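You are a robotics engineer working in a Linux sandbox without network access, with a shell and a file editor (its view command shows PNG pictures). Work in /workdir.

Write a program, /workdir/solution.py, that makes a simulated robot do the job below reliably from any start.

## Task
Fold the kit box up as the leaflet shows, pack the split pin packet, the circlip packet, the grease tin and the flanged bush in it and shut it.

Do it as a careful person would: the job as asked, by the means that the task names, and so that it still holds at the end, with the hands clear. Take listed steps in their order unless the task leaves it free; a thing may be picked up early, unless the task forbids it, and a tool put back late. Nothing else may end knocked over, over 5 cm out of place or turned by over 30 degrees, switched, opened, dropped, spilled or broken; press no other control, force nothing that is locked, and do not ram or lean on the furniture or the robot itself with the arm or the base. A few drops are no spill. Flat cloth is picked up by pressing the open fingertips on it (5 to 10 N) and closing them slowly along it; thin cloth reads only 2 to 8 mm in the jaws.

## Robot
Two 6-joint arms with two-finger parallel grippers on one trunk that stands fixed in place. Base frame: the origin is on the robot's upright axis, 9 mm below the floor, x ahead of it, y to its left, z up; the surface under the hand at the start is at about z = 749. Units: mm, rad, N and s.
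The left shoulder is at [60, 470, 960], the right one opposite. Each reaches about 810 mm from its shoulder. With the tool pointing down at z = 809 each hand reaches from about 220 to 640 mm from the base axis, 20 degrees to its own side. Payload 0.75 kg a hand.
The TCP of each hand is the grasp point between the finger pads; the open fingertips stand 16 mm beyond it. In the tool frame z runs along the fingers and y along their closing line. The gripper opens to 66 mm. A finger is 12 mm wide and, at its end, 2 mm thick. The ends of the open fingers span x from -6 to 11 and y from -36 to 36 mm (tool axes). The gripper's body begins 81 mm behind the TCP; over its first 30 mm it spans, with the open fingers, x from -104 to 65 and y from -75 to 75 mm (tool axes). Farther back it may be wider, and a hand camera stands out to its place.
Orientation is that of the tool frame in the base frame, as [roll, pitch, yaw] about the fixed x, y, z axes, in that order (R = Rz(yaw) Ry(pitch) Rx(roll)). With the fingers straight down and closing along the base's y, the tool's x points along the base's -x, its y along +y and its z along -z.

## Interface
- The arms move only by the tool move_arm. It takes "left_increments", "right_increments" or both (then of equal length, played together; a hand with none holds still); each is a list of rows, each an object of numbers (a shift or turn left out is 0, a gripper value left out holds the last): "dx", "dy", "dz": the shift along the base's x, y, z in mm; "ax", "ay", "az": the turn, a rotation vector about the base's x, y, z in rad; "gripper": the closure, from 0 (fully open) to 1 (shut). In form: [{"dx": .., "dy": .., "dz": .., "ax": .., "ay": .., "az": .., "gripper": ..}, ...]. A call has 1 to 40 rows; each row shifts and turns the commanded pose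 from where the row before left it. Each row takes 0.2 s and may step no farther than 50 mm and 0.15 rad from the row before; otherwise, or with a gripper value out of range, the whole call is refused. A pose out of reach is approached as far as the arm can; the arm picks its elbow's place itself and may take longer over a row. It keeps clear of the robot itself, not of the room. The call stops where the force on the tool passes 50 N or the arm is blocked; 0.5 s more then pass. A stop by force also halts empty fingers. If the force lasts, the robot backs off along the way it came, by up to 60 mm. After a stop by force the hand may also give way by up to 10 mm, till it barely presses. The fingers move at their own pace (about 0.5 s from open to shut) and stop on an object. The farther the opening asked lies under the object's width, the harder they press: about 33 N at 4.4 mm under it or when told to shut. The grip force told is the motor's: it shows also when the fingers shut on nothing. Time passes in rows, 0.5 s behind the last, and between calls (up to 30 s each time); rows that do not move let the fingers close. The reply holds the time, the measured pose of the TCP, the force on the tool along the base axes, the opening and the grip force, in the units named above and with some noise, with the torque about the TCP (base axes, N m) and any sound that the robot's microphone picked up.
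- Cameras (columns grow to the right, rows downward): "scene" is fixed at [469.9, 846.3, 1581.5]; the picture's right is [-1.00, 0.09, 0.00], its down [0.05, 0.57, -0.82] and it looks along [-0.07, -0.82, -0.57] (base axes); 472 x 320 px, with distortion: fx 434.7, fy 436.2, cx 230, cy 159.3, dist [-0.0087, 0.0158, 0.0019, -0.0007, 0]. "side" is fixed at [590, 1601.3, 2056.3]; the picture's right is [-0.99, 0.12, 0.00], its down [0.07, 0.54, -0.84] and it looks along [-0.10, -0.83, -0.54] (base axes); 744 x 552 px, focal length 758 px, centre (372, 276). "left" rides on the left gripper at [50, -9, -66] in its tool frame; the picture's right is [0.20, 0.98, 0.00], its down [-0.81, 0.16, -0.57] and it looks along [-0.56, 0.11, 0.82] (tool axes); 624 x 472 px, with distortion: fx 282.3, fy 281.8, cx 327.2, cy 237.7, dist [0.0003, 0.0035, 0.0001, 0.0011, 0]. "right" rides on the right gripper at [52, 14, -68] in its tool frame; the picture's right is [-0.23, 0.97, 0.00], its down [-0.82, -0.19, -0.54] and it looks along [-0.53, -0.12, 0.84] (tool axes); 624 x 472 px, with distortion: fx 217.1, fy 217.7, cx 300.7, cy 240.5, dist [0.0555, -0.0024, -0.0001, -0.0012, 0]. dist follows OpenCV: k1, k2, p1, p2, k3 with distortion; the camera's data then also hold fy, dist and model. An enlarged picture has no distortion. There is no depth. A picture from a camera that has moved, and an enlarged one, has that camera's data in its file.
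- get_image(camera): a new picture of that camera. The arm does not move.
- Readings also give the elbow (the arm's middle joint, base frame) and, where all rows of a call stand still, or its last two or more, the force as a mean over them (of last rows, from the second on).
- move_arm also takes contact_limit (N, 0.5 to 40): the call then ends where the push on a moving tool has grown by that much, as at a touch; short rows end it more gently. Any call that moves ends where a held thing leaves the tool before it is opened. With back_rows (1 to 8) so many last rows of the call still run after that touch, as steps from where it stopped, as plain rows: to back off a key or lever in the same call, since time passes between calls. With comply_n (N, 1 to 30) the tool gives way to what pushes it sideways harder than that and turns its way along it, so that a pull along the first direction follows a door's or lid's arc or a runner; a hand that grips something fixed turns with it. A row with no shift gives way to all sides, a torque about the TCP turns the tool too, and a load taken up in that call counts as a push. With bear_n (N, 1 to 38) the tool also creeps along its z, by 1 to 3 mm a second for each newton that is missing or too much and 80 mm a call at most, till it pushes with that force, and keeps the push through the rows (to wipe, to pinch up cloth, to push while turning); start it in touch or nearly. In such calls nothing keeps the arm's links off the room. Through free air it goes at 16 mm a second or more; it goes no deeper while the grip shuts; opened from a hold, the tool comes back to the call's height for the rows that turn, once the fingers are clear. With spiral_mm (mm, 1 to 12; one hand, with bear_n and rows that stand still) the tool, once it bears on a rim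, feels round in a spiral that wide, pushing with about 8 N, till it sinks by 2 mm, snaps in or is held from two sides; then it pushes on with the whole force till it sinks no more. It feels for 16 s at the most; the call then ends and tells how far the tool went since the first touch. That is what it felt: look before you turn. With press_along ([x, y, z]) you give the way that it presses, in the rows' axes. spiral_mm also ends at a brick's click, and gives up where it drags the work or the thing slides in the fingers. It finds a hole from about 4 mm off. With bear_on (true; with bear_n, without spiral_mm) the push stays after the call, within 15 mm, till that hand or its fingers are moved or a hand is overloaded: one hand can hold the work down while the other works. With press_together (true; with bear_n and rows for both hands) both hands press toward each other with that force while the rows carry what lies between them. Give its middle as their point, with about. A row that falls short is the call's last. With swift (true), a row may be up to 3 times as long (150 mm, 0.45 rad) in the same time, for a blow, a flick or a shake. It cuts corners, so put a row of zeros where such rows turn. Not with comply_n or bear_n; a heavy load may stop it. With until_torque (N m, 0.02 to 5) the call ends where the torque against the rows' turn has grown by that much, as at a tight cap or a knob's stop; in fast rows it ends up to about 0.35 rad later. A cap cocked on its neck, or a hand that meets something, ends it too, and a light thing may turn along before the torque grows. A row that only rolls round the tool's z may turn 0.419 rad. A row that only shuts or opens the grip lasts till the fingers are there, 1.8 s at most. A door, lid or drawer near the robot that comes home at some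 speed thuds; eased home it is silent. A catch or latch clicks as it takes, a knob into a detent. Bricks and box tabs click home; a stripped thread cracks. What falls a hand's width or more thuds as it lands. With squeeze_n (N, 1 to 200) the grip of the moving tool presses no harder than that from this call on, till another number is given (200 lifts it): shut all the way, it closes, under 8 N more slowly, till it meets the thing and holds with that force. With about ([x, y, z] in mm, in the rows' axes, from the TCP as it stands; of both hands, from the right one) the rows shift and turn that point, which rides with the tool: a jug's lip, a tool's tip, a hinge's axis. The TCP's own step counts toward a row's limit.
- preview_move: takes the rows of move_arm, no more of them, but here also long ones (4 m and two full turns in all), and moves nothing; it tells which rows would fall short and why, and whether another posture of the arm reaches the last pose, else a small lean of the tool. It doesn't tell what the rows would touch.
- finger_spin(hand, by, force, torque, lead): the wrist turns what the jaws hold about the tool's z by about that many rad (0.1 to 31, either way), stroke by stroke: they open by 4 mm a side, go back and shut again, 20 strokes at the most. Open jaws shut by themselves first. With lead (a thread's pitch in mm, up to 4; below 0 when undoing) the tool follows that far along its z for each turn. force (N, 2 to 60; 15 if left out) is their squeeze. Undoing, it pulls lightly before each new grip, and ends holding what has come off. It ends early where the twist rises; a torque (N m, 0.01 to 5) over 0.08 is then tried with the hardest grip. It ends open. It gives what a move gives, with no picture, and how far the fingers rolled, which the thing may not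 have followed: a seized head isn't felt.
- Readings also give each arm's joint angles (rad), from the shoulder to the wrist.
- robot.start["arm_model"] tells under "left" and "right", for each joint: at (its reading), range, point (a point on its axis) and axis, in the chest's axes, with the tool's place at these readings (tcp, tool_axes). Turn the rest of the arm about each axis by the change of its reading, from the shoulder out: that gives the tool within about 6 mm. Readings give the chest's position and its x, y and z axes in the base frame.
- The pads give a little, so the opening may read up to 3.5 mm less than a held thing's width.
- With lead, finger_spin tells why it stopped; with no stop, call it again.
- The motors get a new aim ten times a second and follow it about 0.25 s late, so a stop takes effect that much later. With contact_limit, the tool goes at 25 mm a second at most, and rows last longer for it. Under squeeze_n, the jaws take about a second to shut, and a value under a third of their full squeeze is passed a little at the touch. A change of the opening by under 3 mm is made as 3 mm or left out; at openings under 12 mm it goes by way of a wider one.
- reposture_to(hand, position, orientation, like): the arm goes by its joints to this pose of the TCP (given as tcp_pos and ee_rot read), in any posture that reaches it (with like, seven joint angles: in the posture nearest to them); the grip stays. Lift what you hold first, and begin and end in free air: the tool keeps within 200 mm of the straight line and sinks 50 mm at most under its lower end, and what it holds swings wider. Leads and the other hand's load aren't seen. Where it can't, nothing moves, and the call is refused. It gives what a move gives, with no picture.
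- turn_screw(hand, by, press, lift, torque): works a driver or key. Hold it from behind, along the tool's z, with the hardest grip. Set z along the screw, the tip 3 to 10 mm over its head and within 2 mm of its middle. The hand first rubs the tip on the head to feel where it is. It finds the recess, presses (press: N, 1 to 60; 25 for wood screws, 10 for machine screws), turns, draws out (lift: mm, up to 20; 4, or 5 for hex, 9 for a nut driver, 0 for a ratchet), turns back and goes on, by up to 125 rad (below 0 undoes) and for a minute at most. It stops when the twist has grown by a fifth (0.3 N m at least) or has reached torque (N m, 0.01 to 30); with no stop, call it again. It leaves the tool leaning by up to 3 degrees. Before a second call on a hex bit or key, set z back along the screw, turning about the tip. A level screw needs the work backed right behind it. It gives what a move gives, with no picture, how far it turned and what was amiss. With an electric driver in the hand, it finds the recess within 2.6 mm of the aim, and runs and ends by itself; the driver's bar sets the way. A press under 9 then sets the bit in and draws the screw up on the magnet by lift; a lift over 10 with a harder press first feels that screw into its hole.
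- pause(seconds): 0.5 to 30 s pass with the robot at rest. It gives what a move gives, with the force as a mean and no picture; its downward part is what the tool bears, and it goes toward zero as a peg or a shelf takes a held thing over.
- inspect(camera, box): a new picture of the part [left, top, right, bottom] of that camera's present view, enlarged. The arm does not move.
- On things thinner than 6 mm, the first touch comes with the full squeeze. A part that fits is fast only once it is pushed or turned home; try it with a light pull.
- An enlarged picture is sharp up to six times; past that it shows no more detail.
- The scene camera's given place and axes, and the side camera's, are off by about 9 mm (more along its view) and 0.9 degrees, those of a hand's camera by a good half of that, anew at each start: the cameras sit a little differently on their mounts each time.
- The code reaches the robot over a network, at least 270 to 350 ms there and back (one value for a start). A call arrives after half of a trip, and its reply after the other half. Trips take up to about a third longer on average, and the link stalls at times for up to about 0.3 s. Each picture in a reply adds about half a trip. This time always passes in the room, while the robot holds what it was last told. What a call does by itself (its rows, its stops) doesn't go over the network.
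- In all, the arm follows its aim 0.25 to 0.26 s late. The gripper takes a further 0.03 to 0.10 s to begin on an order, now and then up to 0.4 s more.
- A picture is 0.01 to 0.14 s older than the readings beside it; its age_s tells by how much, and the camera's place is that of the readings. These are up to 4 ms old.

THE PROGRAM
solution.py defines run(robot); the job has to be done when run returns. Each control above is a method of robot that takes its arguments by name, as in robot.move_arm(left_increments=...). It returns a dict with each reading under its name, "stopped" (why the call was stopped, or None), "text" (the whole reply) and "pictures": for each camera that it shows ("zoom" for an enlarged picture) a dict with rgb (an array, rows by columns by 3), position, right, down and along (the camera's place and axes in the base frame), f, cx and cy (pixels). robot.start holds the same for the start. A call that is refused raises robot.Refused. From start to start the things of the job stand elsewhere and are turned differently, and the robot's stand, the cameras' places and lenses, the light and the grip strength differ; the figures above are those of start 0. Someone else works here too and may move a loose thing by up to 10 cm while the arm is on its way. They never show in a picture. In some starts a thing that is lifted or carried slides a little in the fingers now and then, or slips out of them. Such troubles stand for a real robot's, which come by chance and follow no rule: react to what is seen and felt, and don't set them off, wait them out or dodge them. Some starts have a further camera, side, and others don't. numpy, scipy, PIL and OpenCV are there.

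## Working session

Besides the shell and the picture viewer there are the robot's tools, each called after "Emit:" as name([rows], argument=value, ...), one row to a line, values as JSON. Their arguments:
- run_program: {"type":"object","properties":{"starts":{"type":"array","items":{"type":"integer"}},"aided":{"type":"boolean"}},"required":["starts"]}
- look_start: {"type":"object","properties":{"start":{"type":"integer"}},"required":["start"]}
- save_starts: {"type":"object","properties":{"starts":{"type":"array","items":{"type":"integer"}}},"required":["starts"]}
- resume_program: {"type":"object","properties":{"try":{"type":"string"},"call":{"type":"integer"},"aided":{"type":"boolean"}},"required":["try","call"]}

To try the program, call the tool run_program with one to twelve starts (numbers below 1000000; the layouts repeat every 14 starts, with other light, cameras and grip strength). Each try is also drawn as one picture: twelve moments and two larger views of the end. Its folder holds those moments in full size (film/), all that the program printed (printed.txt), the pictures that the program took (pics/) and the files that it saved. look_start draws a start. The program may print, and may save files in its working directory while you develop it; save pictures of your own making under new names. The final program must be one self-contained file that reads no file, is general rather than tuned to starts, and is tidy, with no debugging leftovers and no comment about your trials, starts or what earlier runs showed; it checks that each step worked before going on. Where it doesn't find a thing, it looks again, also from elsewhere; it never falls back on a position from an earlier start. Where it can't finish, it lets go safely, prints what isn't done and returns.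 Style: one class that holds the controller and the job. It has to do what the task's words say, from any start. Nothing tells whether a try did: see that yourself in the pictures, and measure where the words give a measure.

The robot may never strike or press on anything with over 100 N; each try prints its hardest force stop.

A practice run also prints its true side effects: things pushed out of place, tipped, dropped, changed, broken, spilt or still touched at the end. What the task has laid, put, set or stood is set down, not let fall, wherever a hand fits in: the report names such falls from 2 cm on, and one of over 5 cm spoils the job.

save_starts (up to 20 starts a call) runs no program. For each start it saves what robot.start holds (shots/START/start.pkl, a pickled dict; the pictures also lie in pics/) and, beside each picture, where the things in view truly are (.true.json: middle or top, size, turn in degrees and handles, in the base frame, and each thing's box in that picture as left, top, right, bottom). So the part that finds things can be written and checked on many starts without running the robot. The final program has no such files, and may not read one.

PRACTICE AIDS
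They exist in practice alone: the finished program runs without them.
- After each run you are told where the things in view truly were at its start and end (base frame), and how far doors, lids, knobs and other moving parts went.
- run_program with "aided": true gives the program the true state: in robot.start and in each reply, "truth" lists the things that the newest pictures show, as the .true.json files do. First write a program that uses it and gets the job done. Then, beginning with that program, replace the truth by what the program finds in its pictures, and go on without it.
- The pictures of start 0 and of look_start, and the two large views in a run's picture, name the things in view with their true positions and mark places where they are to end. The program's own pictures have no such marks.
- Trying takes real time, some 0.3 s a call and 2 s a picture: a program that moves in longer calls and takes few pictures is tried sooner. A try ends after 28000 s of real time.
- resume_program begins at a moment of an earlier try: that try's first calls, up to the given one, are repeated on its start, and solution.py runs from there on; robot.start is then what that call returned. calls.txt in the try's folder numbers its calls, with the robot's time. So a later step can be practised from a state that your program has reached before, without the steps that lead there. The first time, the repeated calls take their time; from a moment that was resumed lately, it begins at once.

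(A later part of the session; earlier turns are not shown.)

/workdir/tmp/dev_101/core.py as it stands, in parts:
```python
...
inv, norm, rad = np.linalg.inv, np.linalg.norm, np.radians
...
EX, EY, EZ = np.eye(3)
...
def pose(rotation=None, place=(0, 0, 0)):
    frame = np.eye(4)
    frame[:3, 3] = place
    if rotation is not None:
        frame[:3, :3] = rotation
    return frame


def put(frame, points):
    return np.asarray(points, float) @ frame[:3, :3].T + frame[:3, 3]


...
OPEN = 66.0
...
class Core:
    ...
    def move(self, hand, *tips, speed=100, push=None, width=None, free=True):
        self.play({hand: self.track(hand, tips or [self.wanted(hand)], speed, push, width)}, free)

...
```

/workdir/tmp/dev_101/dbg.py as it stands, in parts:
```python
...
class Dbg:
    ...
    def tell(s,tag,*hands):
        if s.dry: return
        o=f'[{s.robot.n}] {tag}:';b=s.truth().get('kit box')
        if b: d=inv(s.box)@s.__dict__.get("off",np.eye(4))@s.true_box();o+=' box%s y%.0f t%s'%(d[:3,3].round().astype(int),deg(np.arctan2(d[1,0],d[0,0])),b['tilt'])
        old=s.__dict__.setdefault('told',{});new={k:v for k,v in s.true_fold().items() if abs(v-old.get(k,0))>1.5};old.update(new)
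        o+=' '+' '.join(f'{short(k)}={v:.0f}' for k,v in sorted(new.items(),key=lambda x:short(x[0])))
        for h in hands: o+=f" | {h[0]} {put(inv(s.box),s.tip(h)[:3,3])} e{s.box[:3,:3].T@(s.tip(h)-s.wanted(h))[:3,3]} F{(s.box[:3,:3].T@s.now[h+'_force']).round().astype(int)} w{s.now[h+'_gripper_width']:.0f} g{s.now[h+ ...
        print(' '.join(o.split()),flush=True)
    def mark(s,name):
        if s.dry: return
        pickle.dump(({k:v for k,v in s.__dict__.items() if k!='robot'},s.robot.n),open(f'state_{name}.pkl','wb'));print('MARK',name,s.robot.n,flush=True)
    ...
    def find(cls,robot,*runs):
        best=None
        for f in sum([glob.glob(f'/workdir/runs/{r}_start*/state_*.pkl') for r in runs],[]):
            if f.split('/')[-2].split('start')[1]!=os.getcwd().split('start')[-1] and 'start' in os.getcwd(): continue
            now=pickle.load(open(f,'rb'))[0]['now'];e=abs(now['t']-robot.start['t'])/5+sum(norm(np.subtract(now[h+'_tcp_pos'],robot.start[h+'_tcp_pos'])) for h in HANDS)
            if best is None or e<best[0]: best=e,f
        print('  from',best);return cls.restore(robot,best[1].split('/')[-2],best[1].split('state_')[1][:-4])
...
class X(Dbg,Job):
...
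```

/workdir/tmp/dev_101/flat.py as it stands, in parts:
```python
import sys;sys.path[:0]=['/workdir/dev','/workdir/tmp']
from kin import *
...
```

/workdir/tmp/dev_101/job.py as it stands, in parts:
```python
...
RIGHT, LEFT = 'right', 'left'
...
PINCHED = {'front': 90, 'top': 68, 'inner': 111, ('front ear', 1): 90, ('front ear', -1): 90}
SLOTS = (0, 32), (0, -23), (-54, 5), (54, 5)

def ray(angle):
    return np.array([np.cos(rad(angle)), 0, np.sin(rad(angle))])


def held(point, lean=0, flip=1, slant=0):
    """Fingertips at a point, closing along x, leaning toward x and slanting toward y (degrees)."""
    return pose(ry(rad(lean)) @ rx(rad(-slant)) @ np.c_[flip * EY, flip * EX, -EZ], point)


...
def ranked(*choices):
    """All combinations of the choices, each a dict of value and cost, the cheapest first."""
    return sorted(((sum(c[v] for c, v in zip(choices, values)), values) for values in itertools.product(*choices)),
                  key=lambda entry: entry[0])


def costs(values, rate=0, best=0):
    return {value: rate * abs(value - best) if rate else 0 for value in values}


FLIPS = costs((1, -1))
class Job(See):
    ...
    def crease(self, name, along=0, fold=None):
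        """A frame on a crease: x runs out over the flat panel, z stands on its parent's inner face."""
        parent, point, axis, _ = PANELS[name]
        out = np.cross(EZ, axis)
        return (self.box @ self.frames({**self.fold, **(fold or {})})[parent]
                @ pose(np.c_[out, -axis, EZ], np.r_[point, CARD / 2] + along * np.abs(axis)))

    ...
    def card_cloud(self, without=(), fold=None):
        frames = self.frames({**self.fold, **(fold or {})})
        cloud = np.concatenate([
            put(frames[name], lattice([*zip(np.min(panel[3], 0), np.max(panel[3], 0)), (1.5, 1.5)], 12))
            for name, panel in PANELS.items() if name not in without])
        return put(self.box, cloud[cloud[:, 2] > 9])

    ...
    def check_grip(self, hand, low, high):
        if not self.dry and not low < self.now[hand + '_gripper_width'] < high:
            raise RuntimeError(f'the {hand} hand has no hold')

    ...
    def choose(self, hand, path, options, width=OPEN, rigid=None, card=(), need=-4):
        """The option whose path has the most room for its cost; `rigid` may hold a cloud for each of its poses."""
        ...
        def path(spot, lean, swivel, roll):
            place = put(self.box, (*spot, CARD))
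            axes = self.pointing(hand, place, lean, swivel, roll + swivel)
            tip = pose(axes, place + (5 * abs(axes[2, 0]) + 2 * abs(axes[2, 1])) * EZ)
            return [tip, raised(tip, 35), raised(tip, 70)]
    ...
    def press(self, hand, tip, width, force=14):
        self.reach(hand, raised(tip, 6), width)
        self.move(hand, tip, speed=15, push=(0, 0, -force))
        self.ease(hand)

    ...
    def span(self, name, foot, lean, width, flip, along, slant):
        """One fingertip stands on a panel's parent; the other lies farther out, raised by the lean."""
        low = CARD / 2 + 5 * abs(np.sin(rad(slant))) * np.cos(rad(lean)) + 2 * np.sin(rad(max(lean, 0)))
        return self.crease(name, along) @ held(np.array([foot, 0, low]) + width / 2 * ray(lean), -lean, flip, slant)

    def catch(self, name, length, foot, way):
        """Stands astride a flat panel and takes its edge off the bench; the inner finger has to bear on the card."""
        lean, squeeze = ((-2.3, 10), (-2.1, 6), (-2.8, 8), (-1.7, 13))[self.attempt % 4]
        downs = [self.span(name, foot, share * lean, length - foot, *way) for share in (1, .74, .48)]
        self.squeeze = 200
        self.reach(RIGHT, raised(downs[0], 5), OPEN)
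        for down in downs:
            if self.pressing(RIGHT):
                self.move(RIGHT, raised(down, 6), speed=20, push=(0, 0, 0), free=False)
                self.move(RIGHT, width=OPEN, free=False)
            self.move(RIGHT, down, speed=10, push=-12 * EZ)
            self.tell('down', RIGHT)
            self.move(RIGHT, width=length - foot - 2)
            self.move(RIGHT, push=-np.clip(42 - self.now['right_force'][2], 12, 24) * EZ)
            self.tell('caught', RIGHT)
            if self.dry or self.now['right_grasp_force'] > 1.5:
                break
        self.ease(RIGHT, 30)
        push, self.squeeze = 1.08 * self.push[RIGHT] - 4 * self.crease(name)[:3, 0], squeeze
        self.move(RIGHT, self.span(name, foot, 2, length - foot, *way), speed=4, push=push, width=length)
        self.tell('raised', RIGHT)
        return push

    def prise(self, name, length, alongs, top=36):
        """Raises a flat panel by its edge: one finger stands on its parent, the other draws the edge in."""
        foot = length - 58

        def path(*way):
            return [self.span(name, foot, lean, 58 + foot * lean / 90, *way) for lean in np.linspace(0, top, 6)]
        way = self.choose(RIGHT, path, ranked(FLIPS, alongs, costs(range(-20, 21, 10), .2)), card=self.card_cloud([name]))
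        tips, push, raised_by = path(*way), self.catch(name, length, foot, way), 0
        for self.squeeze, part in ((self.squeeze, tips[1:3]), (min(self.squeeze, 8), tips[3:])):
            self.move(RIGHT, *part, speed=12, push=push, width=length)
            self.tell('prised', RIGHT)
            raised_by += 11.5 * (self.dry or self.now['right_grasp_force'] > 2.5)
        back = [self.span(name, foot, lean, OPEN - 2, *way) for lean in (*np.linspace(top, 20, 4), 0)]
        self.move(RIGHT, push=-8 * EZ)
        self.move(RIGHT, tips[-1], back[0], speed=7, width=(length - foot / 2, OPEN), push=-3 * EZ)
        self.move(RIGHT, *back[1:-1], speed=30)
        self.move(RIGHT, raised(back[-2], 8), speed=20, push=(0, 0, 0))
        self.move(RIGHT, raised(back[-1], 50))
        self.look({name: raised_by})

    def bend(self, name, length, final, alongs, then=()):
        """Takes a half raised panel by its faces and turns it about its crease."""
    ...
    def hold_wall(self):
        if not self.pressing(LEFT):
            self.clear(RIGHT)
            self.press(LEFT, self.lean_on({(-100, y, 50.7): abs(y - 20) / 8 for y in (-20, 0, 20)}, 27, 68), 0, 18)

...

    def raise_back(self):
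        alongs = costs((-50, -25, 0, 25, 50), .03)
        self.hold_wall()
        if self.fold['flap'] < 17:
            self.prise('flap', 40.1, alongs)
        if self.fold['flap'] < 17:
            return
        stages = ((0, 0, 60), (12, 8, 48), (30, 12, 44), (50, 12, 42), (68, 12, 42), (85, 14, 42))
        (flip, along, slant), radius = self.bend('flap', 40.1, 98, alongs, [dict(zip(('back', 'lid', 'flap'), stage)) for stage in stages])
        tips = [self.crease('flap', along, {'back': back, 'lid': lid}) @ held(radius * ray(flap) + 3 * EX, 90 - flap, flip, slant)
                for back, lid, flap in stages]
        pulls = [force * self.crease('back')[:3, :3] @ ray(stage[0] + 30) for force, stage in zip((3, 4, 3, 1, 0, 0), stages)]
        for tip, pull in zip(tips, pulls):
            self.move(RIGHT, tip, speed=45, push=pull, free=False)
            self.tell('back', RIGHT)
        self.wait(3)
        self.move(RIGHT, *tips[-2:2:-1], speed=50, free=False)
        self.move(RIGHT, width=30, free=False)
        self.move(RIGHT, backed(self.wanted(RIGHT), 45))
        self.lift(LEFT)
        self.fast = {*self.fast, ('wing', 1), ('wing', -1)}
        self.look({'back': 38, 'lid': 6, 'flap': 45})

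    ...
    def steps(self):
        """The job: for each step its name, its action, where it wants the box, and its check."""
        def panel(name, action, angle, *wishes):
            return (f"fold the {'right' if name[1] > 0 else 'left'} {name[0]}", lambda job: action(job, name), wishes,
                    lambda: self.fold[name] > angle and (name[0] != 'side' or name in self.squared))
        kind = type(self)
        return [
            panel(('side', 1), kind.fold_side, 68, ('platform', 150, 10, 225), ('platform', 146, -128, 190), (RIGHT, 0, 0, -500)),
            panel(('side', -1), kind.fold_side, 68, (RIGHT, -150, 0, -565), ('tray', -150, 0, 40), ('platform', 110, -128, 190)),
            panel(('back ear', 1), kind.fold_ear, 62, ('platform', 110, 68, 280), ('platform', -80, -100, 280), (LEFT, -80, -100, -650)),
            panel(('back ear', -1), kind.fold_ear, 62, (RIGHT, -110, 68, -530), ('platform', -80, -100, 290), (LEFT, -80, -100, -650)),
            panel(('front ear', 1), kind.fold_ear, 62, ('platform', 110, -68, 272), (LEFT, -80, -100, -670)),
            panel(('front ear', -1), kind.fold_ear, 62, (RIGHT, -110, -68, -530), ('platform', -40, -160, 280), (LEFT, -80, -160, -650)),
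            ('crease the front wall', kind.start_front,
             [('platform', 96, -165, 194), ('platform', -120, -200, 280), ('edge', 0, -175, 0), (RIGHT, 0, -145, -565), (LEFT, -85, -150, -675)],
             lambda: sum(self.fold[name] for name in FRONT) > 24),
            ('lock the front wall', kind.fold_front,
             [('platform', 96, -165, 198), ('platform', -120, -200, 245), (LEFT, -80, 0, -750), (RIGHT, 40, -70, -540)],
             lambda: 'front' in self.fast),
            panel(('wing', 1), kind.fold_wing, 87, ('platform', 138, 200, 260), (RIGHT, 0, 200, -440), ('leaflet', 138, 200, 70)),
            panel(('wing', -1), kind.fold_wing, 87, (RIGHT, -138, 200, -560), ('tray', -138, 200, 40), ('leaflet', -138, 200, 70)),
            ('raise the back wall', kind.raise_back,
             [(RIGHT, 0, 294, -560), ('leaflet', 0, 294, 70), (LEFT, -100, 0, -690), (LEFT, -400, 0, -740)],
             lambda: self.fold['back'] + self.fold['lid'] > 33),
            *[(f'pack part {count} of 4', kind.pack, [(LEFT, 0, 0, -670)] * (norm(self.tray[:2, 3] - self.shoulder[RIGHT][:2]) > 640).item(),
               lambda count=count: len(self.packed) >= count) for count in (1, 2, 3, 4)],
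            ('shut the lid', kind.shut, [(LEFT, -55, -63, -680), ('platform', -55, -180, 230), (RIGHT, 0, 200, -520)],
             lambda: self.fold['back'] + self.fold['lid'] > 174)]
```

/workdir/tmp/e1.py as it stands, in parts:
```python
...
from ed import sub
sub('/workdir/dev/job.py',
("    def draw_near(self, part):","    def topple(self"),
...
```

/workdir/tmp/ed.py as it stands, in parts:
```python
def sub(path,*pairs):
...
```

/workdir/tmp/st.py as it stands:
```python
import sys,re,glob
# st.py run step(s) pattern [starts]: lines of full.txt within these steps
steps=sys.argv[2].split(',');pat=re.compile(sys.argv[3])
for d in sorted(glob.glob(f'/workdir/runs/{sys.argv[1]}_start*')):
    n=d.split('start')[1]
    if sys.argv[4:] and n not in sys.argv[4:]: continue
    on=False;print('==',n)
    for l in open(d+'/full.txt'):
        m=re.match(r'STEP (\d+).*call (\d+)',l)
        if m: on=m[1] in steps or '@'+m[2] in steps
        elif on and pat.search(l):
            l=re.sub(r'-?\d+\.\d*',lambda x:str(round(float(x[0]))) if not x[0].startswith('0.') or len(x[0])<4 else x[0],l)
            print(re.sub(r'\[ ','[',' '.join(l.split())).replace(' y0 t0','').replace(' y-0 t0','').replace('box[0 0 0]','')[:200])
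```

```bash
cd /workdir; python tmp/st.py 101 0,1,8,9 'caught|raised|prised' 239 245 | cut -c1-130 | sed 's/| r \[[^]]*\]//' | head -90; ls runs | grep -E '216|230' 
```

```text
== 239
[82] caught:   e[1 -2 -1 ] F[0 0 20] w57 g4
[83] raised:  Rw=6  e[1 -2 -1] F[10 -2 25] w55 g8
[84] prised:  Rw=4  e[-5 -2 -4] F[3 1 16] w40 g0
[85] prised:   e[-3 -2 -6] F[9 0 22] w38 g0
[109] caught:   e[1 -2 -1] F[-1 0 21] w57 g2
[110] raised:  Rw=10  e[1 -2 -1 ] F[11 -2 25] w55 g10
[111] prised:  Rw=26  e[2 -2 -2] F[13 -2 27] w54 g10
[112] prised:  Rw=55  e[2 -2 -2] F[16 -2 31] w49 g6
[161] caught:   e[0 0 -1] F[-1 1 16] w57 g3
[162] raised:  Rs=4  e[1 0 -2] F[7 0 24] w54 g8
[163] prised:  Rs=0  e[-1 -1 -3] F[6 1 18] w50 g0
[164] prised:   e[0 -1 -4 ] F[9 0 25] w48 g0
[179] caught:   e[0 -4 -1] F[1 -1 23] w58 g5
[180] raised:  Rs=4  e[0 -4 -1] F[7 -5 27] w58 g4
[181] prised:  Rs=18  e[1 -3 -2] F[11 -4 26] w54 g8
[182] prised: box[-1 0 0] Rs=5  e[-1 -3 -4] F[11 -3 28] w49 g0
[209] caught:   e[1 -2 -1] F[1 -1 24] w56 g1
[214] caught: box[-1 1 0] y1 t0  e[-1 0 -1] F[0 1 19] w57 g3
[215] raised: box[-1 1 0] y1 t0 Rs=10  e[0 0 -2] F[6 0 27] w56 g6
[216] prised: box[-1 1 0] y1 t0 Rs=24  e[0 0 -2 ] F[8 -2 23] w55 g8
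[217] prised: box[-1 1 0] y1 t0 Rs=47  e[0 0 -3] F[11 -1 30] w52 g6
[256] caught:   e[1 -2 -1] F[-1 0 24] w57 g6
[257] raised: box[1 0 0] Ls=5  e[1 -2 -1] F[-10 3 19] w57 g8
[258] prised: box[1 0 0] Ls=18  e[1 -2 -2] F[-10 3 18] w56 g8
[259] prised: box[1 0 0] Ls=3  e[4 -3 -4] F[-5 -2 26] w46 g0
[272] caught: box[1 1 0]  e[2 -2 -1] F[1 -1 24] w58 g6
[273] raised: box[1 1 0] Ls=8  e[2 -2 -1] F[-10 4 18] w57 g5
[274] prised: box[4 1 0] y1 t0 Ls=18  e[2 -4 -2] F[-11 3 14] w51 g5
[275] prised: box[5 1 0] y1 t0 Ls=10  e[3 -4 -4] F[-8 0 25] w47 g0
[297] caught:   e[-1 -1 0] F[1 -2 24] w56 g0
[302] caught: box[1 0 0]  e[2 1 -1] F[1 -2 30] w57 g4
[303] raised: box[1 0 0] Ls=13  e[2 1 -2] F[-10 3 19] w56 g8
[304] prised: box[1 0 0] Ls=28  e[2 0 -2] F[-11 3 20] w55 g9
[305] prised: box[2 0 0] Ls=53  e[2 0 -3] F[-9 1 28] w52 g8
[557] caught: box[-1 -1 0]  e[0 0 -1] F[-1 -1 24] w57 g4
[558] raised: box[-1 -1 0] Lw=5  e[0 0 -2] F[-16 2 19] w56 g8
[559] prised: box[3 0 0] Lw=3  e[9 -1 -4] F[-3 -2 27] w41 g0
[560] prised: box[3 0 0]  e[7 -2 -6] F[-4 -1 23] w40 g0
[573] caught: box[-1 0 0]  e[1 -1 -1] F[-2 -1 28] w58 g6
[574] raised: box[-1 0 0] Lw=7  e[1 -1 -2] F[-14 2 21] w58 g5
[575] prised: box[0 -1 0] Lw=3  e[10 -2 -4] F[-2 -3 27] w41 g0
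[576] prised: box[0 -1 0]  e[8 -2 -6] F[-5 -1 23] w39 g0
[600] caught: box[0 -1 0]  e[-1 3 -1] F[6 -3 25] w56 g0
[605] caught: box[0 -1 0]  e[1 1 -1] F[2 -2 30] w56 g1
[610] caught: box[0 -1 0]  e[2 1 -2] F[3 -3 32] w57 g5
[611] raised: box[0 -1 0] Lw=7  e[2 1 -2] F[-10 -1 24] w57 g9
[612] prised: box[0 -1 0] Lw=23  e[2 0 -2] F[-14 1 24] w56 g6
[613] prised: box[1 -1 0] Lw=7  e[8 -1 -5] F[-4 0 28] w40 g0
[628] caught: box[0 -1 0]  e[1 2 -2] F[0 -2 29] w58 g6
[629] raised: box[0 -1 0] Lw=10  e[1 2 -2] F[-12 -1 21] w56 g11
[630] prised: box[1 -1 0] Lw=28  e[0 3 -2] F[-18 0 19] w52 g11
[631] prised: box[3 0 0] Lw=57  e[2 2 -2] F[-15 1 20] w48 g6
== 245
[71] caught: box[0 2 0] y1 t0  e[-1 2 0] F[2 0 19] w58 g7
[72] raised: box[-3 2 0] Rs=5  e[-4 1 -1] F[5 -3 22] w58 g9
[73] prised: box[-8 3 0] y-1 t0 Rs=18  e[-8 1 -2] F[5 -2 25] w57 g8
[74] prised: box[-12 3 0] y-1 t0 Rs=42  e[-11 0 -2] F[6 1 28] w54 g7
[122] caught: box[-1 0 0] y-1 t0  e[-1 2 0] F[-1 -1 23] w58 g7
[123] raised: box[5 1 0] Ls=4  e[5 1 -1] F[-6 -1 25] w58 g9
[124] prised: box[8 3 0] y1 t0 Ls=19  e[8 2 -2] F[-3 1 28] w57 g8
[125] prised: box[10 5 0] y2 t0 Ls=41  e[7 2 -2] F[-3 0 30] w51 g4
[410] caught: box[1 0 0]  e[1 -1 0] F[1 -1 24] w59 g10
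[411] raised: box[-5 1 0] Rw=5  e[-3 -1 -1] F[5 0 23] w59 g9
[412] prised: box[-9 0 0] y-1 t0 Rw=0  e[-13 -3 -3] F[1 2 20] w40 g0
[413] prised: box[-11 -1 0] y-1 t0  e[-12 -5 -5] F[5 2 25] w39 g0
[427] caught: box[3 4 0]  e[1 -1 0] F[2 -1 29] w58 g10
[428] raised: box[-6 5 0] y-1 t0 Rw=5  e[-5 -2 -1] F[4 -1 22] w58 g6
[429] prised: box[-7 3 0] y-1 t0 Rw=0  e[-11 -5 -3] F[1 1 18] w42 g0
[430] prised: box[-10 3 0] y-1 t0  e[-12 -5 -5 ] F[5 0 26] w40 g0
[451] caught: box[2 2 0] y-1 t0  e[3 0 0] F[0 -2 26] w59 g9
[452] raised: box[-8 3 0] y-2 t0 Rw=5  e[-4 -1 -1] F[4 0 22] w59 g9
[453] prised: box[-13 0 0] y-2 t0 Rw=0  e[-15 -4 -3] F[-1 1 19] w40 g0
[454] prised: box[-13 0 0] y-2 t0  e[-14 -4 -6] F[5 0 26] w38 g0
[467] caught: box[1 2 0]  e[0 -1 0] F[2 1 26] w58 g8
[468] raised: box[-7 2 0] y-1 t0 Rw=4  e[-5 -3 -1] F[5 -2 22] w58 g12
[469] prised: box[-10 0 0] y-1 t0 Rw=0  e[-14 -6 -3 ] F[1 1 18] w40 g0
[470] prised: box[-13 0 0] y-2 t0  e[-13 -6 -5] F[6 -1 26] w39 g0
[492] caught: box[0 3 0]  e[-2 0 0] F[3 -1 26] w58 g7
[493] raised: box[-5 4 0] Rw=5  e[-6 -1 -1] F[5 -1 24] w58 g8
[494] prised: box[-10 3 0] y-1 t0 Rw=21  e[-8 -2 -1] F[5 1 21] w57 g8
[495] prised: box[-12 2 0] y-1 t0 Rw=7  e[-13 -4 -5] F[4 1 24] w40 g0
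[507] caught: box[1 3 0]  e[-1 2 0] F[1 -1 22] w59 g9
[508] raised: box[-6 3 0] Rw=12  e[-4 0 -1] F[3 1 20] w59 g6
[509] prised: box[-12 2 0] y-1 t0 Rw=29  e[-9 -1 -1] F[4 -1 23] w57 g4
[510] prised: box[-16 2 0] y-1 t0 Rw=58  e[-12 -1 -2] F[5 1 28] w52 g6
[547] caught: box[0 3 0]  e[0 0 0] F[-2 1 29] w58 g7
[548] raised: box[7 4 0] Lw=4  e[6 1 -2] F[-7 0 24] w58 g9
[549] prised: box[14 6 0] y1 t0 Lw=22  e[10 2 -2] F[-6 1 26] w57 g8
[550] prised: box[12 8 0] y1 t0 Lw=8  e[12 3 -5] F[2 -2 26] w39 g0
094_start216
095_start216
096_start216
097_start216
098_start216
100_start230
```

```bash
cd /workdir; cat tmp/ed.py
python - <<'E'
import sys;sys.path.insert(0,'tmp')
from ed import sub
sub('dev/job.py',
"""        lean, squeeze = ((-2.3, 10), (-2.1, 6), (-2.8, 8), (-1.7, 13))[self.attempt % 4]
""","""        lean, squeeze, weight, pull = KNACKS[self.attempt % len(KNACKS)]
""",
"1.08 * self.push[RIGHT] - 4 * self.crease(name)[:3, 0], squeeze","weight * self.push[RIGHT] - pull * self.crease(name)[:3, 0], squeeze",
"SLOTS = (0, 32)","""KNACKS = (-2.3, 10, 1.08, 4), (-2.1, 12, 1.35, 8), (-2.8, 7, 1.2, 6), (-1.9, 16, 1.35, 8)      # lean, squeeze, push, pull
SLOTS = (0, 32)""",
("        for self.squeeze, part in ((self.squeeze, tips[1:3])","        back = [self.span(name, foot, lean, OPEN - 2"),
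"""        for self.squeeze, part, most in ((self.squeeze, tips[1:3], 40), (self.squeeze, tips[3:4], 30), (min(self.squeeze, 8), tips[4:], 26)):
            self.move(RIGHT, *part, speed=12, push=push * min(1, most / norm(push)), width=length)
            self.tell('prised', RIGHT)
            raised_by += 7.7 * (self.dry or self.now['right_grasp_force'] > 2.5)
""")
E
cat > solution.py <<'E'
import sys,os;sys.path[:0]=['/workdir/dev']
from dbg import *
import job
@guarded
def run(robot):
    s=X.find(robot,'101');s.hold_wall()
    for k in ((-2.3,10,1.08,8),(-2.3,7,1.35,8),(-2.3,10,1.35,8),(-2.3,13,1.35,8),(-2.3,13,1.5,11),(-2.3,17,1.5,11)):
        job.KNACKS=[k];print('  K',k)
        s.prise('flap',40.1,costs((0,)))
        if s.fold['flap']>15: break
E
```

```text
def sub(path,*pairs):
    t=open(path).read()
    for a,b in zip(pairs[::2],pairs[1::2]):
        if isinstance(a,tuple):
            i=t.index(a[0]);j=t.index(a[1],i+1);t=t[:i]+b+t[j:]
        else:
            assert t.count(a)==1,(t.count(a),a);t=t.replace(a,b)
    open(path,'w').write(t)
```

Emit:
resume_program(try="101_start239", call=665, aided=true)

```text
start 239: the program ran to its end; ended at 1711 s after 116 calls; force stops 0; side effects: kit box left side is still touched; picture: runs/102_start239/film.png
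truly, at the start (base frame, mm): kit box middle [300.0, -205.0, 748.0], turned -140.0 degrees; split pin packet middle [506.0, 13.0, 759.0], turned 25.0 degrees; kit box inside top [301.0, -207.0, 749.0], turned -140.0 degrees; circlip packet middle [454.0, -49.0, 759.0], turned 122.0 degrees; grease tin middle [459.0, 66.0, 759.0], turned -58.0 degrees; flanged bush middle [370.0, 21.0, 758.0], turned 106.0 degrees; kit box left front ear middle [334.0, -50.0, 748.0], turned to -0.0 degrees (shut 90.0, open 0.0); kit box back wall middle [362.0, -279.0, 748.0], turned to -0.0 degrees (shut 90.0, open 0.0); service kit tray middle [453.0, 21.0, 753.0], turned -146.0 degrees; kit box left back ear middle [458.0, -198.0, 748.0], turned to 0.0 degrees (shut 90.0, open 0.0); kit box left side middle [397.0, -124.0, 748.0], turned to 0.0 degrees (shut 90.0, open 0.0); kit box lid middle [420.0, -349.0, 748.0], turned to 0.0 degrees (shut 90.0, open 0.0); kit box left lid wing middle [511.0, -277.0, 748.0], turned to 0.0 degrees (shut 90.0, open 0.0); kit box right back ear middle [265.0, -359.0, 748.0], turned to 0.0 degrees (shut 90.0, open 0.0); kit box inner wall middle [203.0, -89.0, 748.0], turned to -0.0 degrees (shut 90.0, open 0.0); kit box wall top middle [220.0, -110.0, 748.0], turned to -0.0 degrees (shut 90.0, open 0.0)
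truly, at the end (base frame, mm): kit box middle [309.0, -176.0, 748.0], turned -146.0 degrees; split pin packet middle [507.0, 18.0, 759.0], turned 26.0 degrees; kit box inside top [310.0, -177.0, 749.0], turned -146.0 degrees; circlip packet middle [457.0, -45.0, 759.0], turned 124.0 degrees; grease tin middle [460.0, 71.0, 759.0], turned -57.0 degrees; flanged bush middle [371.0, 24.0, 758.0], turned 108.0 degrees; kit box left side middle [393.0, -119.0, 772.0], turned to 89.2 degrees (shut 90.0, open 0.0); kit box left front ear middle [330.0, -78.0, 773.0], turned to 89.6 degrees (shut 90.0, open 0.0); kit box lid flap middle [463.0, -402.0, 749.0], turned to 2.8 degrees (shut 90.0, open 0.0); kit box left back ear middle [412.0, -194.0, 773.0], turned to 79.4 degrees (shut 90.0, open 0.0); kit box wall top middle [270.0, -119.0, 797.0], turned to 89.4 degrees (shut 90.0, open 0.0); kit box lid middle [414.0, -331.0, 748.0], turned to -0.0 degrees (shut 90.0, open 0.0); kit box inner wall middle [272.0, -122.0, 773.0], turned to 89.8 degrees (shut 90.0, open 0.0); kit box front wall middle [268.0, -117.0, 772.0], turned to 89.4 degrees (shut 90.0, open 0.0); kit box left lid wing middle [493.0, -280.0, 766.0], turned to 100.4 degrees (shut 90.0, open 0.0); kit box right lid wing middle [339.0, -386.0, 766.0], turned to 102.2 degrees (shut 90.0, open 0.0)
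truly, parts that move: kit box left front ear turns from 90 (shut) to 0 (open) degrees: -0 at the start, -14 to 137.9 on the way, 89.6 at the end; kit box back wall turns from 90 (shut) to 0 (open) degrees: -0 at the start, -0.8 to 0.7 on the way, 0 at the end; kit box left back ear turns from 90 (shut) to 0 (open) degrees: 0 at the start, -14.3 to 137.8 on the way, 79.4 at the end; kit box left side turns from 90 (shut) to 0 (open) degrees: 0 at the start, 0 to 142.7 on the way, 89.2 at the end; kit box lid turns from 90 (shut) to 0 (open) degrees: 0 at the start, -0.6 to 0.4 on the way, -0 at the end; kit box left lid wing turns from 90 (shut) to 0 (open) degrees: 0 at the start, 0 to 172 on the way, 100.4 at the end; kit box right back ear turns from 90 (shut) to 0 (open) degrees: 0 at the start, -13 to 137.3 on the way, 79.1 at the end; kit box inner wall turns from 90 (shut) to 0 (open) degrees: -0 at the start, -0.2 to 106.8 on the way, 89.8 at the end
```

```bash
cd /workdir; grep -E ' K |caught|raised|prised|look' runs/102_start239/full.txt | sed 's/| r \[[^]]*\]//; s/ y-\?0 t0//' | cut -c1-130
```

```text
  K (-2.3, 10, 1.08, 8)
[677] caught: box[ 0 -1 0] y-1 t0  e[ 2.9 -0.1 -1.3] F[-1 1 26] w57 g5
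[678] raised: box[ 0 -1 0] y-1 t0 flap=5  e[ 3.2 -0.1 -1.9] F[-3 14 18] w57 g8
[679] prised: box[ 0 -1 0] y-1 t0 flap=0  e[ 1.7 -16.4 -4.3] F[-1 7 21] w38 g0
[680] prised: box[ 0 -1 0] y-1 t0  e[ 2.1 -15.6 -5.4] F[-1 7 24] w38 g0
[681] prised: box[ 0 -1 0] y-1 t0  e[ 1.9 -13.8 -6.5] F[-1 9 26] w37 g0
[690] look 0.61: box[-1 0 0]
  K (-2.3, 7, 1.35, 8)
[695] caught: box[-1 0 0]  e[ 2.1 -0.2 -1.4] F[ 0 1 22] w58 g5
[696] raised: box[-1 0 0] flap=5  e[ 2.1 -0.4 -2.1] F[-2 14 26] w57 g7
[697] prised: box[-1 0 0] flap=0  e[ 2. -14.2 -4.4] F[ 0 7 28] w38 g0
[698] prised: box[-1 0 0]  e[ 2.3 -13.3 -5.4] F[ 0 7 25] w38 g0
[699] prised: box[-1 0 0]  e[ 2. -11.3 -6.4] F[-2 7 24] w38 g0
[708] look 0.60: box[-1 0 0]
  K (-2.3, 10, 1.35, 8)
[713] caught: box[-1 0 0]  e[ 2.7 -0.3 -1.3] F[-1 0 24] w58 g5
[714] raised: box[-1 0 0] flap=5  e[ 2.7 -0.5 -2.1] F[-5 15 24] w58 g8
[715] prised: box[-1 0 0] flap=1  e[ 2.9 -11.8 -4.4] F[-1 9 27] w40 g0
[716] prised: box[-1 0 0]  e[ 2.9 -11. -4.9] F[ 0 9 29] w40 g0
[717] prised: box[-1 0 0]  e[ 2.7 -9.1 -5.9] F[-1 8 26] w39 g0
[726] look 0.62: box[0 0 0]
  K (-2.3, 13, 1.35, 8)
[732] caught: box[0 0 0]  e[ 0.1 0.2 -1.2] F[-1 1 20] w57 g2
[733] raised: box[0 0 0] flap=5  e[ 0.7 1.3 -1.8] F[-8 15 19] w53 g11
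[734] prised: box[0 0 0] flap=0  e[ 1.4 -12.7 -4. ] F[-2 9 22] w41 g0
[735] prised: box[0 0 0]  e[ 1.7 -13.5 -4.6] F[-2 8 23] w41 g0
[736] prised: box[0 0 0]  e[ 1.4 -12. -5.3] F[-1 8 25] w40 g0
[745] look 0.61: box[0 0 0]
  K (-2.3, 13, 1.5, 11)
[750] caught: box[0 0 0]  e[ 2.8 0.1 -1.3] F[ 0 1 23] w57 g6
[751] raised: box[0 0 0] flap=4  e[ 2.8 0.8 -2.4] F[-4 19 25] w54 g11
[752] prised: box[0 0 0] flap=1  e[ 2.1 -15.8 -4.4] F[-1 12 32] w41 g0
[753] prised: box[0 0 0]  e[ 2. -15.2 -4.7] F[ 0 9 30] w41 g0
[754] prised: box[0 0 0]  e[ 1.8 -13.7 -5.5] F[ 0 8 26] w41 g0
[763] look 0.58: box[0 0 0]
  K (-2.3, 17, 1.5, 11)
[768] caught: box[0 0 0]  e[ 2.1 -0.4 -1.4] F[-1 1 26] w58 g4
[769] raised: box[0 0 0] flap=5  e[ 2.4 2.7 -1.9] F[-6 20 25] w51 g16
[770] prised: box[0 0 0] flap=18  e[ 3.2 4. -3.1] F[-7 22 25] w50 g16
[771] prised: box[0 0 0] flap=3  e[ 1.9 -16.2 -5.4] F[ 0 8 25] w38 g0
[772] prised: box[0 0 0]  e[ 1.8 -14.4 -6.2] F[ 0 7 27] w38 g0
[781] look 0.56: box[0 0 0]
```

```bash
cd /workdir; python - <<'E'
import sys;sys.path.insert(0,'tmp')
from ed import sub
sub('dev/job.py',
("    def raise_back(self):","        tips = [self.crease('flap', along, {'back': back, 'lid': lid}) @ held(radius"),
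'''    def hoist(self, then):
        """Creases a flap too slippery to prise: a fingertip draws the whole lid up by its edge till the flap can be gripped."""
        names, radius = ('back', 'lid', 'flap'), 23
        first = np.array([self.fold[name] for name in names])
        last = np.maximum(first, (0, 12, 3))
        last[0] = 80 - last[1:].sum()
        rising = [dict(zip(names, first + (last - first) * np.minimum(np.multiply(share, (1, 4, 4)), 1))) for share in np.linspace(0, 1, 9)]
        sinking = [dict(zip(names, fold)) for fold in (*np.linspace(last, (0, 0, 80), 6), (0, 0, 98))]

        def path(flip, along, slant):
            tips = []
            for fold in rising:
                edge = put(self.crease('flap', along, fold), 40.1 * ray(fold['flap']))
                depth = np.interp(sum(fold.values()), (35, 70), (min(.8 + 2 * first.sum(), 8), 17)) - 6 * abs(np.sin(rad(slant)))
                tips.append(pose(self.crease('back')[:3, :3], edge - depth * EZ) @ held(-20 * ray(-10), 10, flip, slant))
            return tips + [self.crease('flap', along, fold) @ held(radius * ray(fold['flap']) + 2 * EX, 90 - fold['flap'], flip, slant)
                           for fold in sinking + then]
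        way = self.choose(RIGHT, path, ranked(FLIPS, costs((-50, -25, 0, 25), .06, -50), costs(range(-30, 31, 10), .3)), 40,
                          card=self.card_cloud([*names, ('wing', 1), ('wing', -1)]))
        tips, out = path(*way), self.box[:3, 1]
        self.squeeze = 30
        self.press(RIGHT, pose(place=8 * out) @ tips[0], 40, 3)
        self.move(RIGHT, tips[0], speed=10, push=-9 * out - 3 * EZ)
        self.tell('edge', RIGHT)
        for tip, force in zip(tips[1:9], (9, 7, 5, 4, 3, 2, 2, 2)):
            self.move(RIGHT, tip, speed=35, push=-force * out + 2 * EZ * (force > 3))
            self.tell('hoisted', RIGHT)
        self.move(RIGHT, tips[8], tips[9], speed=15, push=(0, 0, 0), width=(40, 0), free=False)
        self.move(RIGHT, free=False)
        self.tell('pinched', RIGHT)
        self.check_grip(RIGHT, .9, 9)
        self.move(RIGHT, *tips[10:15], speed=45, push=2 * out)
        self.tell('sunk', RIGHT)
        self.move(RIGHT, tips[15], speed=20, push=(0, 0, 0), free=False)
        self.tell('bent', RIGHT)
        return way, radius

    def raise_back(self):
        alongs = costs((-50, -25, 0, 25, 50), .03)
        stages = ((0, 0, 60), (12, 8, 48), (30, 12, 44), (50, 12, 42), (68, 12, 42), (85, 14, 42))
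        folds = [dict(zip(('back', 'lid', 'flap'), stage)) for stage in stages]
        self.hold_wall()
        if self.fold['flap'] < 17 and self.attempt % 4 < 2 and self.fold['back'] + self.fold['lid'] < 6:
            self.prise('flap', 40.1, alongs)
            if self.fold['flap'] < 17:
                return
        (flip, along, slant), radius = self.hoist(folds) if self.fold['flap'] < 17 else self.bend('flap', 40.1, 98, alongs, folds)
''',
"lambda: self.fold['back'] + self.fold['lid'] > 33),","lambda: ('wing', 1) in self.fast and self.fold['back'] + self.fold['lid'] > 33),",
"KNACKS = (-2.3, 10, 1.08, 4), (-2.1, 12, 1.35, 8), (-2.8, 7, 1.2, 6), (-1.9, 16, 1.35, 8)","KNACKS = (-2.3, 10, 1.08, 4), (-2.1, 8, 1.35, 7), (-2.8, 14, 1.35, 7), (-1.9, 6, 1.2, 5)")
E
cat > solution.py <<'E'
import sys,os;sys.path[:0]=['/workdir/dev']
from dbg import *
import job
@guarded
def run(robot):
    s=X.find(robot,'101');s.attempt=2;s.raise_back();s.mark('open')
E
grep -n "SHAPES" -A4 dev/see.py | head -12
```

```text
6:SHAPES = {('front', 'top', 'inner'): ((0, 0, 0), (0, 30, 8), (25, 45, 10), (52, 50, 15), (52, 60, 50), (52, 45, 105), (90, 86, 94)),
7-          ('back', 'lid', 'flap'): ((0, 0, 0), (0, 0, 45), (20, 10, 48), (40, 6, 48), (40, 25, 55), (5, 25, 55), (48, 43, 55),
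8-                                    (69, 47, 55), (86, 60, 55), (86, 79, 92), (89, 91, 86))}
9-GRID = lattice([(-240, 240), (-240, 240), (0, 0)], 1).reshape(481, 481, 3)
10-CORNERS = (np.repeat(range(len(PANELS)), 12),
--
194:            for names, shapes in SHAPES.items():
195-                if names[0] not in self.fast:
196-                    self.fold = max([self.fold] + [{**self.fold, **dict(zip(names, shape))} for shape in shapes],
197-                                    key=lambda fold: self.evidence(shots, fold))
198-                    share = self.fit(shots, names)
```

Emit:
resume_program(try="101_start239", call=665, aided=true)

```text
start 239: the program ran to its end; ended at 1540 s after 24 calls; force stops 0; side effects: kit box left side is still touched; picture: runs/103_start239/film.png
truly, at the start (base frame, mm): kit box middle [300.0, -205.0, 748.0], turned -140.0 degrees; split pin packet middle [506.0, 13.0, 759.0], turned 25.0 degrees; kit box inside top [301.0, -207.0, 749.0], turned -140.0 degrees; circlip packet middle [454.0, -49.0, 759.0], turned 122.0 degrees; grease tin middle [459.0, 66.0, 759.0], turned -58.0 degrees; flanged bush middle [370.0, 21.0, 758.0], turned 106.0 degrees; kit box left front ear middle [334.0, -50.0, 748.0], turned to -0.0 degrees (shut 90.0, open 0.0); kit box back wall middle [362.0, -279.0, 748.0], turned to -0.0 degrees (shut 90.0, open 0.0); service kit tray middle [453.0, 21.0, 753.0], turned -146.0 degrees; kit box left back ear middle [458.0, -198.0, 748.0], turned to 0.0 degrees (shut 90.0, open 0.0); kit box left side middle [397.0, -124.0, 748.0], turned to 0.0 degrees (shut 90.0, open 0.0); kit box lid middle [420.0, -349.0, 748.0], turned to 0.0 degrees (shut 90.0, open 0.0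); kit box left lid wing middle [511.0, -277.0, 748.0], turned to 0.0 degrees (shut 90.0, open 0.0); kit box right back ear middle [265.0, -359.0, 748.0], turned to 0.0 degrees (shut 90.0, open 0.0); kit box inner wall middle [203.0, -89.0, 748.0], turned to -0.0 degrees (shut 90.0, open 0.0); kit box wall top middle [220.0, -110.0, 748.0], turned to -0.0 degrees (shut 90.0, open 0.0)
truly, at the end (base frame, mm): kit box middle [308.0, -176.0, 748.0], turned -146.0 degrees; split pin packet middle [507.0, 18.0, 759.0], turned 26.0 degrees; kit box inside top [309.0, -177.0, 749.0], turned -146.0 degrees; circlip packet middle [457.0, -45.0, 759.0], turned 124.0 degrees; grease tin middle [460.0, 71.0, 759.0], turned -57.0 degrees; flanged bush middle [371.0, 24.0, 758.0], turned 108.0 degrees; kit box left side middle [392.0, -118.0, 772.0], turned to 89.2 degrees (shut 90.0, open 0.0); kit box left back ear middle [411.0, -194.0, 773.0], turned to 79.5 degrees (shut 90.0, open 0.0); kit box wall top middle [270.0, -119.0, 797.0], turned to 89.4 degrees (shut 90.0, open 0.0); kit box inner wall middle [272.0, -122.0, 773.0], turned to 89.8 degrees (shut 90.0, open 0.0); kit box front wall middle [268.0, -116.0, 772.0], turned to 89.4 degrees (shut 90.0, open 0.0); kit box back wall middle [363.0, -255.0, 748.0], turned to 0.0 degrees (shut 90.0, open 0.0); service kit tray middle [455.0, 25.0, 753.0], turned -145.0 degrees; kit box right back ear middle [288.0, -279.0, 773.0], turned to 79.1 degrees (shut 90.0, open 0.0); kit box left lid wing middle [493.0, -280.0, 766.0], turned to 100.4 degrees (shut 90.0, open 0.0); kit box right side middle [224.0, -233.0, 772.0], turned to 89.2 degrees (shut 90.0, open 0.0)
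truly, parts that move: kit box left front ear turns from 90 (shut) to 0 (open) degrees: -0 at the start, -0 to -0 on the way, -0 at the end; kit box back wall turns from 90 (shut) to 0 (open) degrees: -0 at the start, -0.1 to 5.5 on the way, 0 at the end; kit box left back ear turns from 90 (shut) to 0 (open) degrees: 0 at the start, 0 to 79.5 on the way, 79.5 at the end; kit box left side turns from 90 (shut) to 0 (open) degrees: 0 at the start, 0 to 89.2 on the way, 89.2 at the end; kit box lid turns from 90 (shut) to 0 (open) degrees: 0 at the start, 0 to 10.7 on the way, -0 at the end; kit box left lid wing turns from 90 (shut) to 0 (open) degrees: 0 at the start, 0 to 100.5 on the way, 100.4 at the end; kit box right back ear turns from 90 (shut) to 0 (open) degrees: 0 at the start, 0 to 79.1 on the way, 79.1 at the end; kit box inner wall turns from 90 (shut) to 0 (open) degrees: -0 at the start, -0 to 89.8 on the way, 89.8 at the end
ERROR RuntimeError('the right hand has no hold') [('run', 6), ('raise_back', 718), ('hoist', 702), ('check_grip', 111)]
```

```bash
cd /workdir; cat runs/103_start239/full.txt | sed 's/ y-\?0 t0//' | cut -c1-150
```

```text
  from (np.float64(0.9196789257327671), '/workdir/runs/101_start239/state_665.pkl')
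   choose l ((-100, -20, 50.7), 45, -20, 90) limits 13
   choose r (-1, -25, 0)  18
[679] edge: box[ 0 -1 0] y-1 t0 | r [-26.2 272.6 3.5] e[-1.2 -2. -0.6] F[-1 14 -1] w42 g6
[680] hoisted: box[ 0 -1 0] y-1 t0 back=6 flap=2 lid=11 | r [-27.7 265.6 59. ] e[-2.7 -2.9 4.5] F[ 1 10 0] w41 g4
[681] hoisted: box[ 0 -1 0] y-1 t0 back=0 flap=1 lid=-0 | r [-35.2 222.7 105.4] e[-10.2 -28.3 3.5] F[ 0 1 -2] w40 g0
[682] hoisted: box[ 0 -1 0] y-1 t0 | r [-32.8 214.9 130.2] e[ -7.8 -20.2 3.1] F[-1 0 -2] w40 g0
[683] hoisted: box[ 0 -1 0] y-1 t0 | r [-31.1 199.2 151.4] e[ -6.1 -16.4 3.4] F[-4 1 0] w40 g0
[684] hoisted: box[ 0 -1 0] y-1 t0 | r [-28.5 179.9 166.7] e[ -3.5 -12.9 0.9] F[-3 1 -1] w40 g0
[685] hoisted: box[ 0 -1 0] y-1 t0 | r [-27.9 159.4 181.4] e[-2.9 -7.8 1.1] F[-4 1 -1] w40 g0
[686] hoisted: box[ 0 -1 0] y-1 t0 | r [-27.2 132.5 193. ] e[-2.2 -6.8 1.2] F[-4 1 0] w40 g0
[687] hoisted: box[ 0 -1 0] y-1 t0 | r [-26.6 101.7 203.9] e[-1.6 -7.8 1.7] F[-2 2 -1] w40 g0
[689] pinched: box[ 0 -1 0] y-1 t0 | r [-26. 127.3 200.8] e[-1. 0.5 0. ] F[ 2 -1 0] w0 g26
ERROR RuntimeError('the right hand has no hold') [('run', 6), ('raise_back', 718), ('hoist', 702), ('check_grip', 111)]
```

```bash
cd /workdir; python - <<'E'
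import sys;sys.path.insert(0,'tmp')
from ed import sub
sub('dev/job.py',
("    def hoist(self, then):","    def raise_back(self):"),
'''    def hoist(self, then):
        """Creases a flap too slippery to prise: a fingertip draws the whole lid up by its edge till the flap can be gripped."""
        names, radius = ('back', 'lid', 'flap'), 23
        first = np.array([self.fold[name] for name in names])
        last = np.maximum(first, (0, 12, 3))
        last[0] = 80 - last[1:].sum()
        rising = first + (last - first) * np.minimum(np.outer((0, .02, .025, .12, .25, .5, .75, 1), (1, 6, 6)), 1)
        sinking = [dict(zip(names, fold)) for fold in (*np.linspace(last, (0, 0, 80), 6), (0, 0, 98))]

        def path(flip, along, slant):
            tips = []
            for count, fold in enumerate(rising):
                edge = put(self.crease('flap', along, dict(zip(names, fold))), 40.1 * ray(fold[2]))
                depth = np.interp(fold.sum(), (35, 70), (min(.8 + 2 * first.sum(), 8), 17))
                tips.append(pose(self.crease('back')[:3, :3], edge - depth * EZ) @ held(-20 * ray(-10), 10, flip, slant * (count > 1)))
            return tips + [self.crease('flap', along, fold) @ held(radius * ray(fold['flap']) + 2 * EX, 90 - fold['flap'], flip, slant)
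                           for fold in sinking + then]
        way = self.choose(RIGHT, path, ranked(FLIPS, costs((-50, -25, 0, 25), .06, -50), costs((-22, 22))), 40,
                          card=self.card_cloud([*names, ('wing', 1), ('wing', -1)]))
        tips, out = path(*way), self.box[:3, 1]
        self.squeeze = 30
        self.press(RIGHT, pose(place=8 * out) @ tips[0], 40, 3)
        self.move(RIGHT, tips[0], speed=10, push=-10 * out - 4 * EZ)
        self.tell('edge', RIGHT)
        for tip, force in zip(tips[1:], (10, 10, 10, 9, 5, 3, 2)):
            self.move(RIGHT, tip, speed=30, push=-force * out)
            self.tell('hoisted', RIGHT)
        self.move(RIGHT, *tips[7:9], speed=15, push=(0, 0, 0), width=(40, 0), free=False)
        self.move(RIGHT, free=False)
        self.tell('pinched', RIGHT)
        self.check_grip(RIGHT, .9, 9)
        self.move(RIGHT, *tips[9:14], speed=45, push=2 * out)
        self.tell('sunk', RIGHT)
        self.move(RIGHT, tips[14], speed=20, push=(0, 0, 0), free=False)
        self.tell('bent', RIGHT)
        return way, radius

''')
E
```

```text
(no output)
```

Emit:
resume_program(try="101_start239", call=665, aided=true)

```text
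start 239: the program ran to its end; ended at 1537 s after 20 calls; force stops 0; side effects: kit box left side is still touched; picture: runs/104_start239/film.png
truly, at the start (base frame, mm): kit box middle [300.0, -205.0, 748.0], turned -140.0 degrees; split pin packet middle [506.0, 13.0, 759.0], turned 25.0 degrees; kit box inside top [301.0, -207.0, 749.0], turned -140.0 degrees; circlip packet middle [454.0, -49.0, 759.0], turned 122.0 degrees; grease tin middle [459.0, 66.0, 759.0], turned -58.0 degrees; flanged bush middle [370.0, 21.0, 758.0], turned 106.0 degrees; kit box left front ear middle [334.0, -50.0, 748.0], turned to -0.0 degrees (shut 90.0, open 0.0); kit box back wall middle [362.0, -279.0, 748.0], turned to -0.0 degrees (shut 90.0, open 0.0); service kit tray middle [453.0, 21.0, 753.0], turned -146.0 degrees; kit box left back ear middle [458.0, -198.0, 748.0], turned to 0.0 degrees (shut 90.0, open 0.0); kit box left side middle [397.0, -124.0, 748.0], turned to 0.0 degrees (shut 90.0, open 0.0); kit box lid middle [420.0, -349.0, 748.0], turned to 0.0 degrees (shut 90.0, open 0.0); kit box left lid wing middle [511.0, -277.0, 748.0], turned to 0.0 degrees (shut 90.0, open 0.0); kit box right back ear middle [265.0, -359.0, 748.0], turned to 0.0 degrees (shut 90.0, open 0.0); kit box inner wall middle [203.0, -89.0, 748.0], turned to -0.0 degrees (shut 90.0, open 0.0); kit box wall top middle [220.0, -110.0, 748.0], turned to -0.0 degrees (shut 90.0, open 0.0)
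truly, at the end (base frame, mm): kit box middle [308.0, -175.0, 748.0], turned -146.0 degrees; split pin packet middle [507.0, 18.0, 759.0], turned 26.0 degrees; kit box inside top [309.0, -177.0, 749.0], turned -146.0 degrees; circlip packet middle [457.0, -45.0, 759.0], turned 124.0 degrees; grease tin middle [460.0, 71.0, 759.0], turned -57.0 degrees; flanged bush middle [371.0, 24.0, 758.0], turned 108.0 degrees; kit box left side middle [393.0, -119.0, 772.0], turned to 89.1 degrees (shut 90.0, open 0.0); kit box left front ear middle [330.0, -78.0, 773.0], turned to 89.6 degrees (shut 90.0, open 0.0); kit box left back ear middle [410.0, -195.0, 773.0], turned to 80.0 degrees (shut 90.0, open 0.0); kit box wall top middle [270.0, -118.0, 797.0], turned to 89.4 degrees (shut 90.0, open 0.0); kit box inner wall middle [272.0, -121.0, 773.0], turned to 89.8 degrees (shut 90.0, open 0.0); kit box front wall middle [268.0, -116.0, 772.0], turned to 89.4 degrees (shut 90.0, open 0.0); kit box back wall middle [361.0, -255.0, 750.0], turned to 4.5 degrees (shut 90.0, open 0.0); service kit tray middle [455.0, 25.0, 753.0], turned -145.0 degrees; kit box right front ear middle [209.0, -159.0, 773.0], turned to 89.6 degrees (shut 90.0, open 0.0); kit box left lid wing middle [485.0, -272.0, 794.0], turned to 100.4 degrees (shut 90.0, open 0.0)
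truly, parts that move: kit box left front ear turns from 90 (shut) to 0 (open) degrees: -0 at the start, -0 to 89.6 on the way, 89.6 at the end; kit box back wall turns from 90 (shut) to 0 (open) degrees: -0 at the start, -0.1 to 20.5 on the way, 4.5 at the end; kit box left back ear turns from 90 (shut) to 0 (open) degrees: 0 at the start, 0 to 80.4 on the way, 80 at the end; kit box left side turns from 90 (shut) to 0 (open) degrees: 0 at the start, 0 to 89.3 on the way, 89.1 at the end; kit box lid turns from 90 (shut) to 0 (open) degrees: 0 at the start, 0 to 47.9 on the way, 17.3 at the end; kit box left lid wing turns from 90 (shut) to 0 (open) degrees: 0 at the start, 0 to 100.5 on the way, 100.4 at the end; kit box right back ear turns from 90 (shut) to 0 (open) degrees: 0 at the start, 0 to 79.6 on the way, 79.6 at the end; kit box inner wall turns from 90 (shut) to 0 (open) degrees: -0 at the start, -0 to 89.8 on the way, 89.8 at the end
ERROR RuntimeError('the right hand has no hold') [('run', 6), ('raise_back', 718), ('hoist', 702), ('check_grip', 111)]
```

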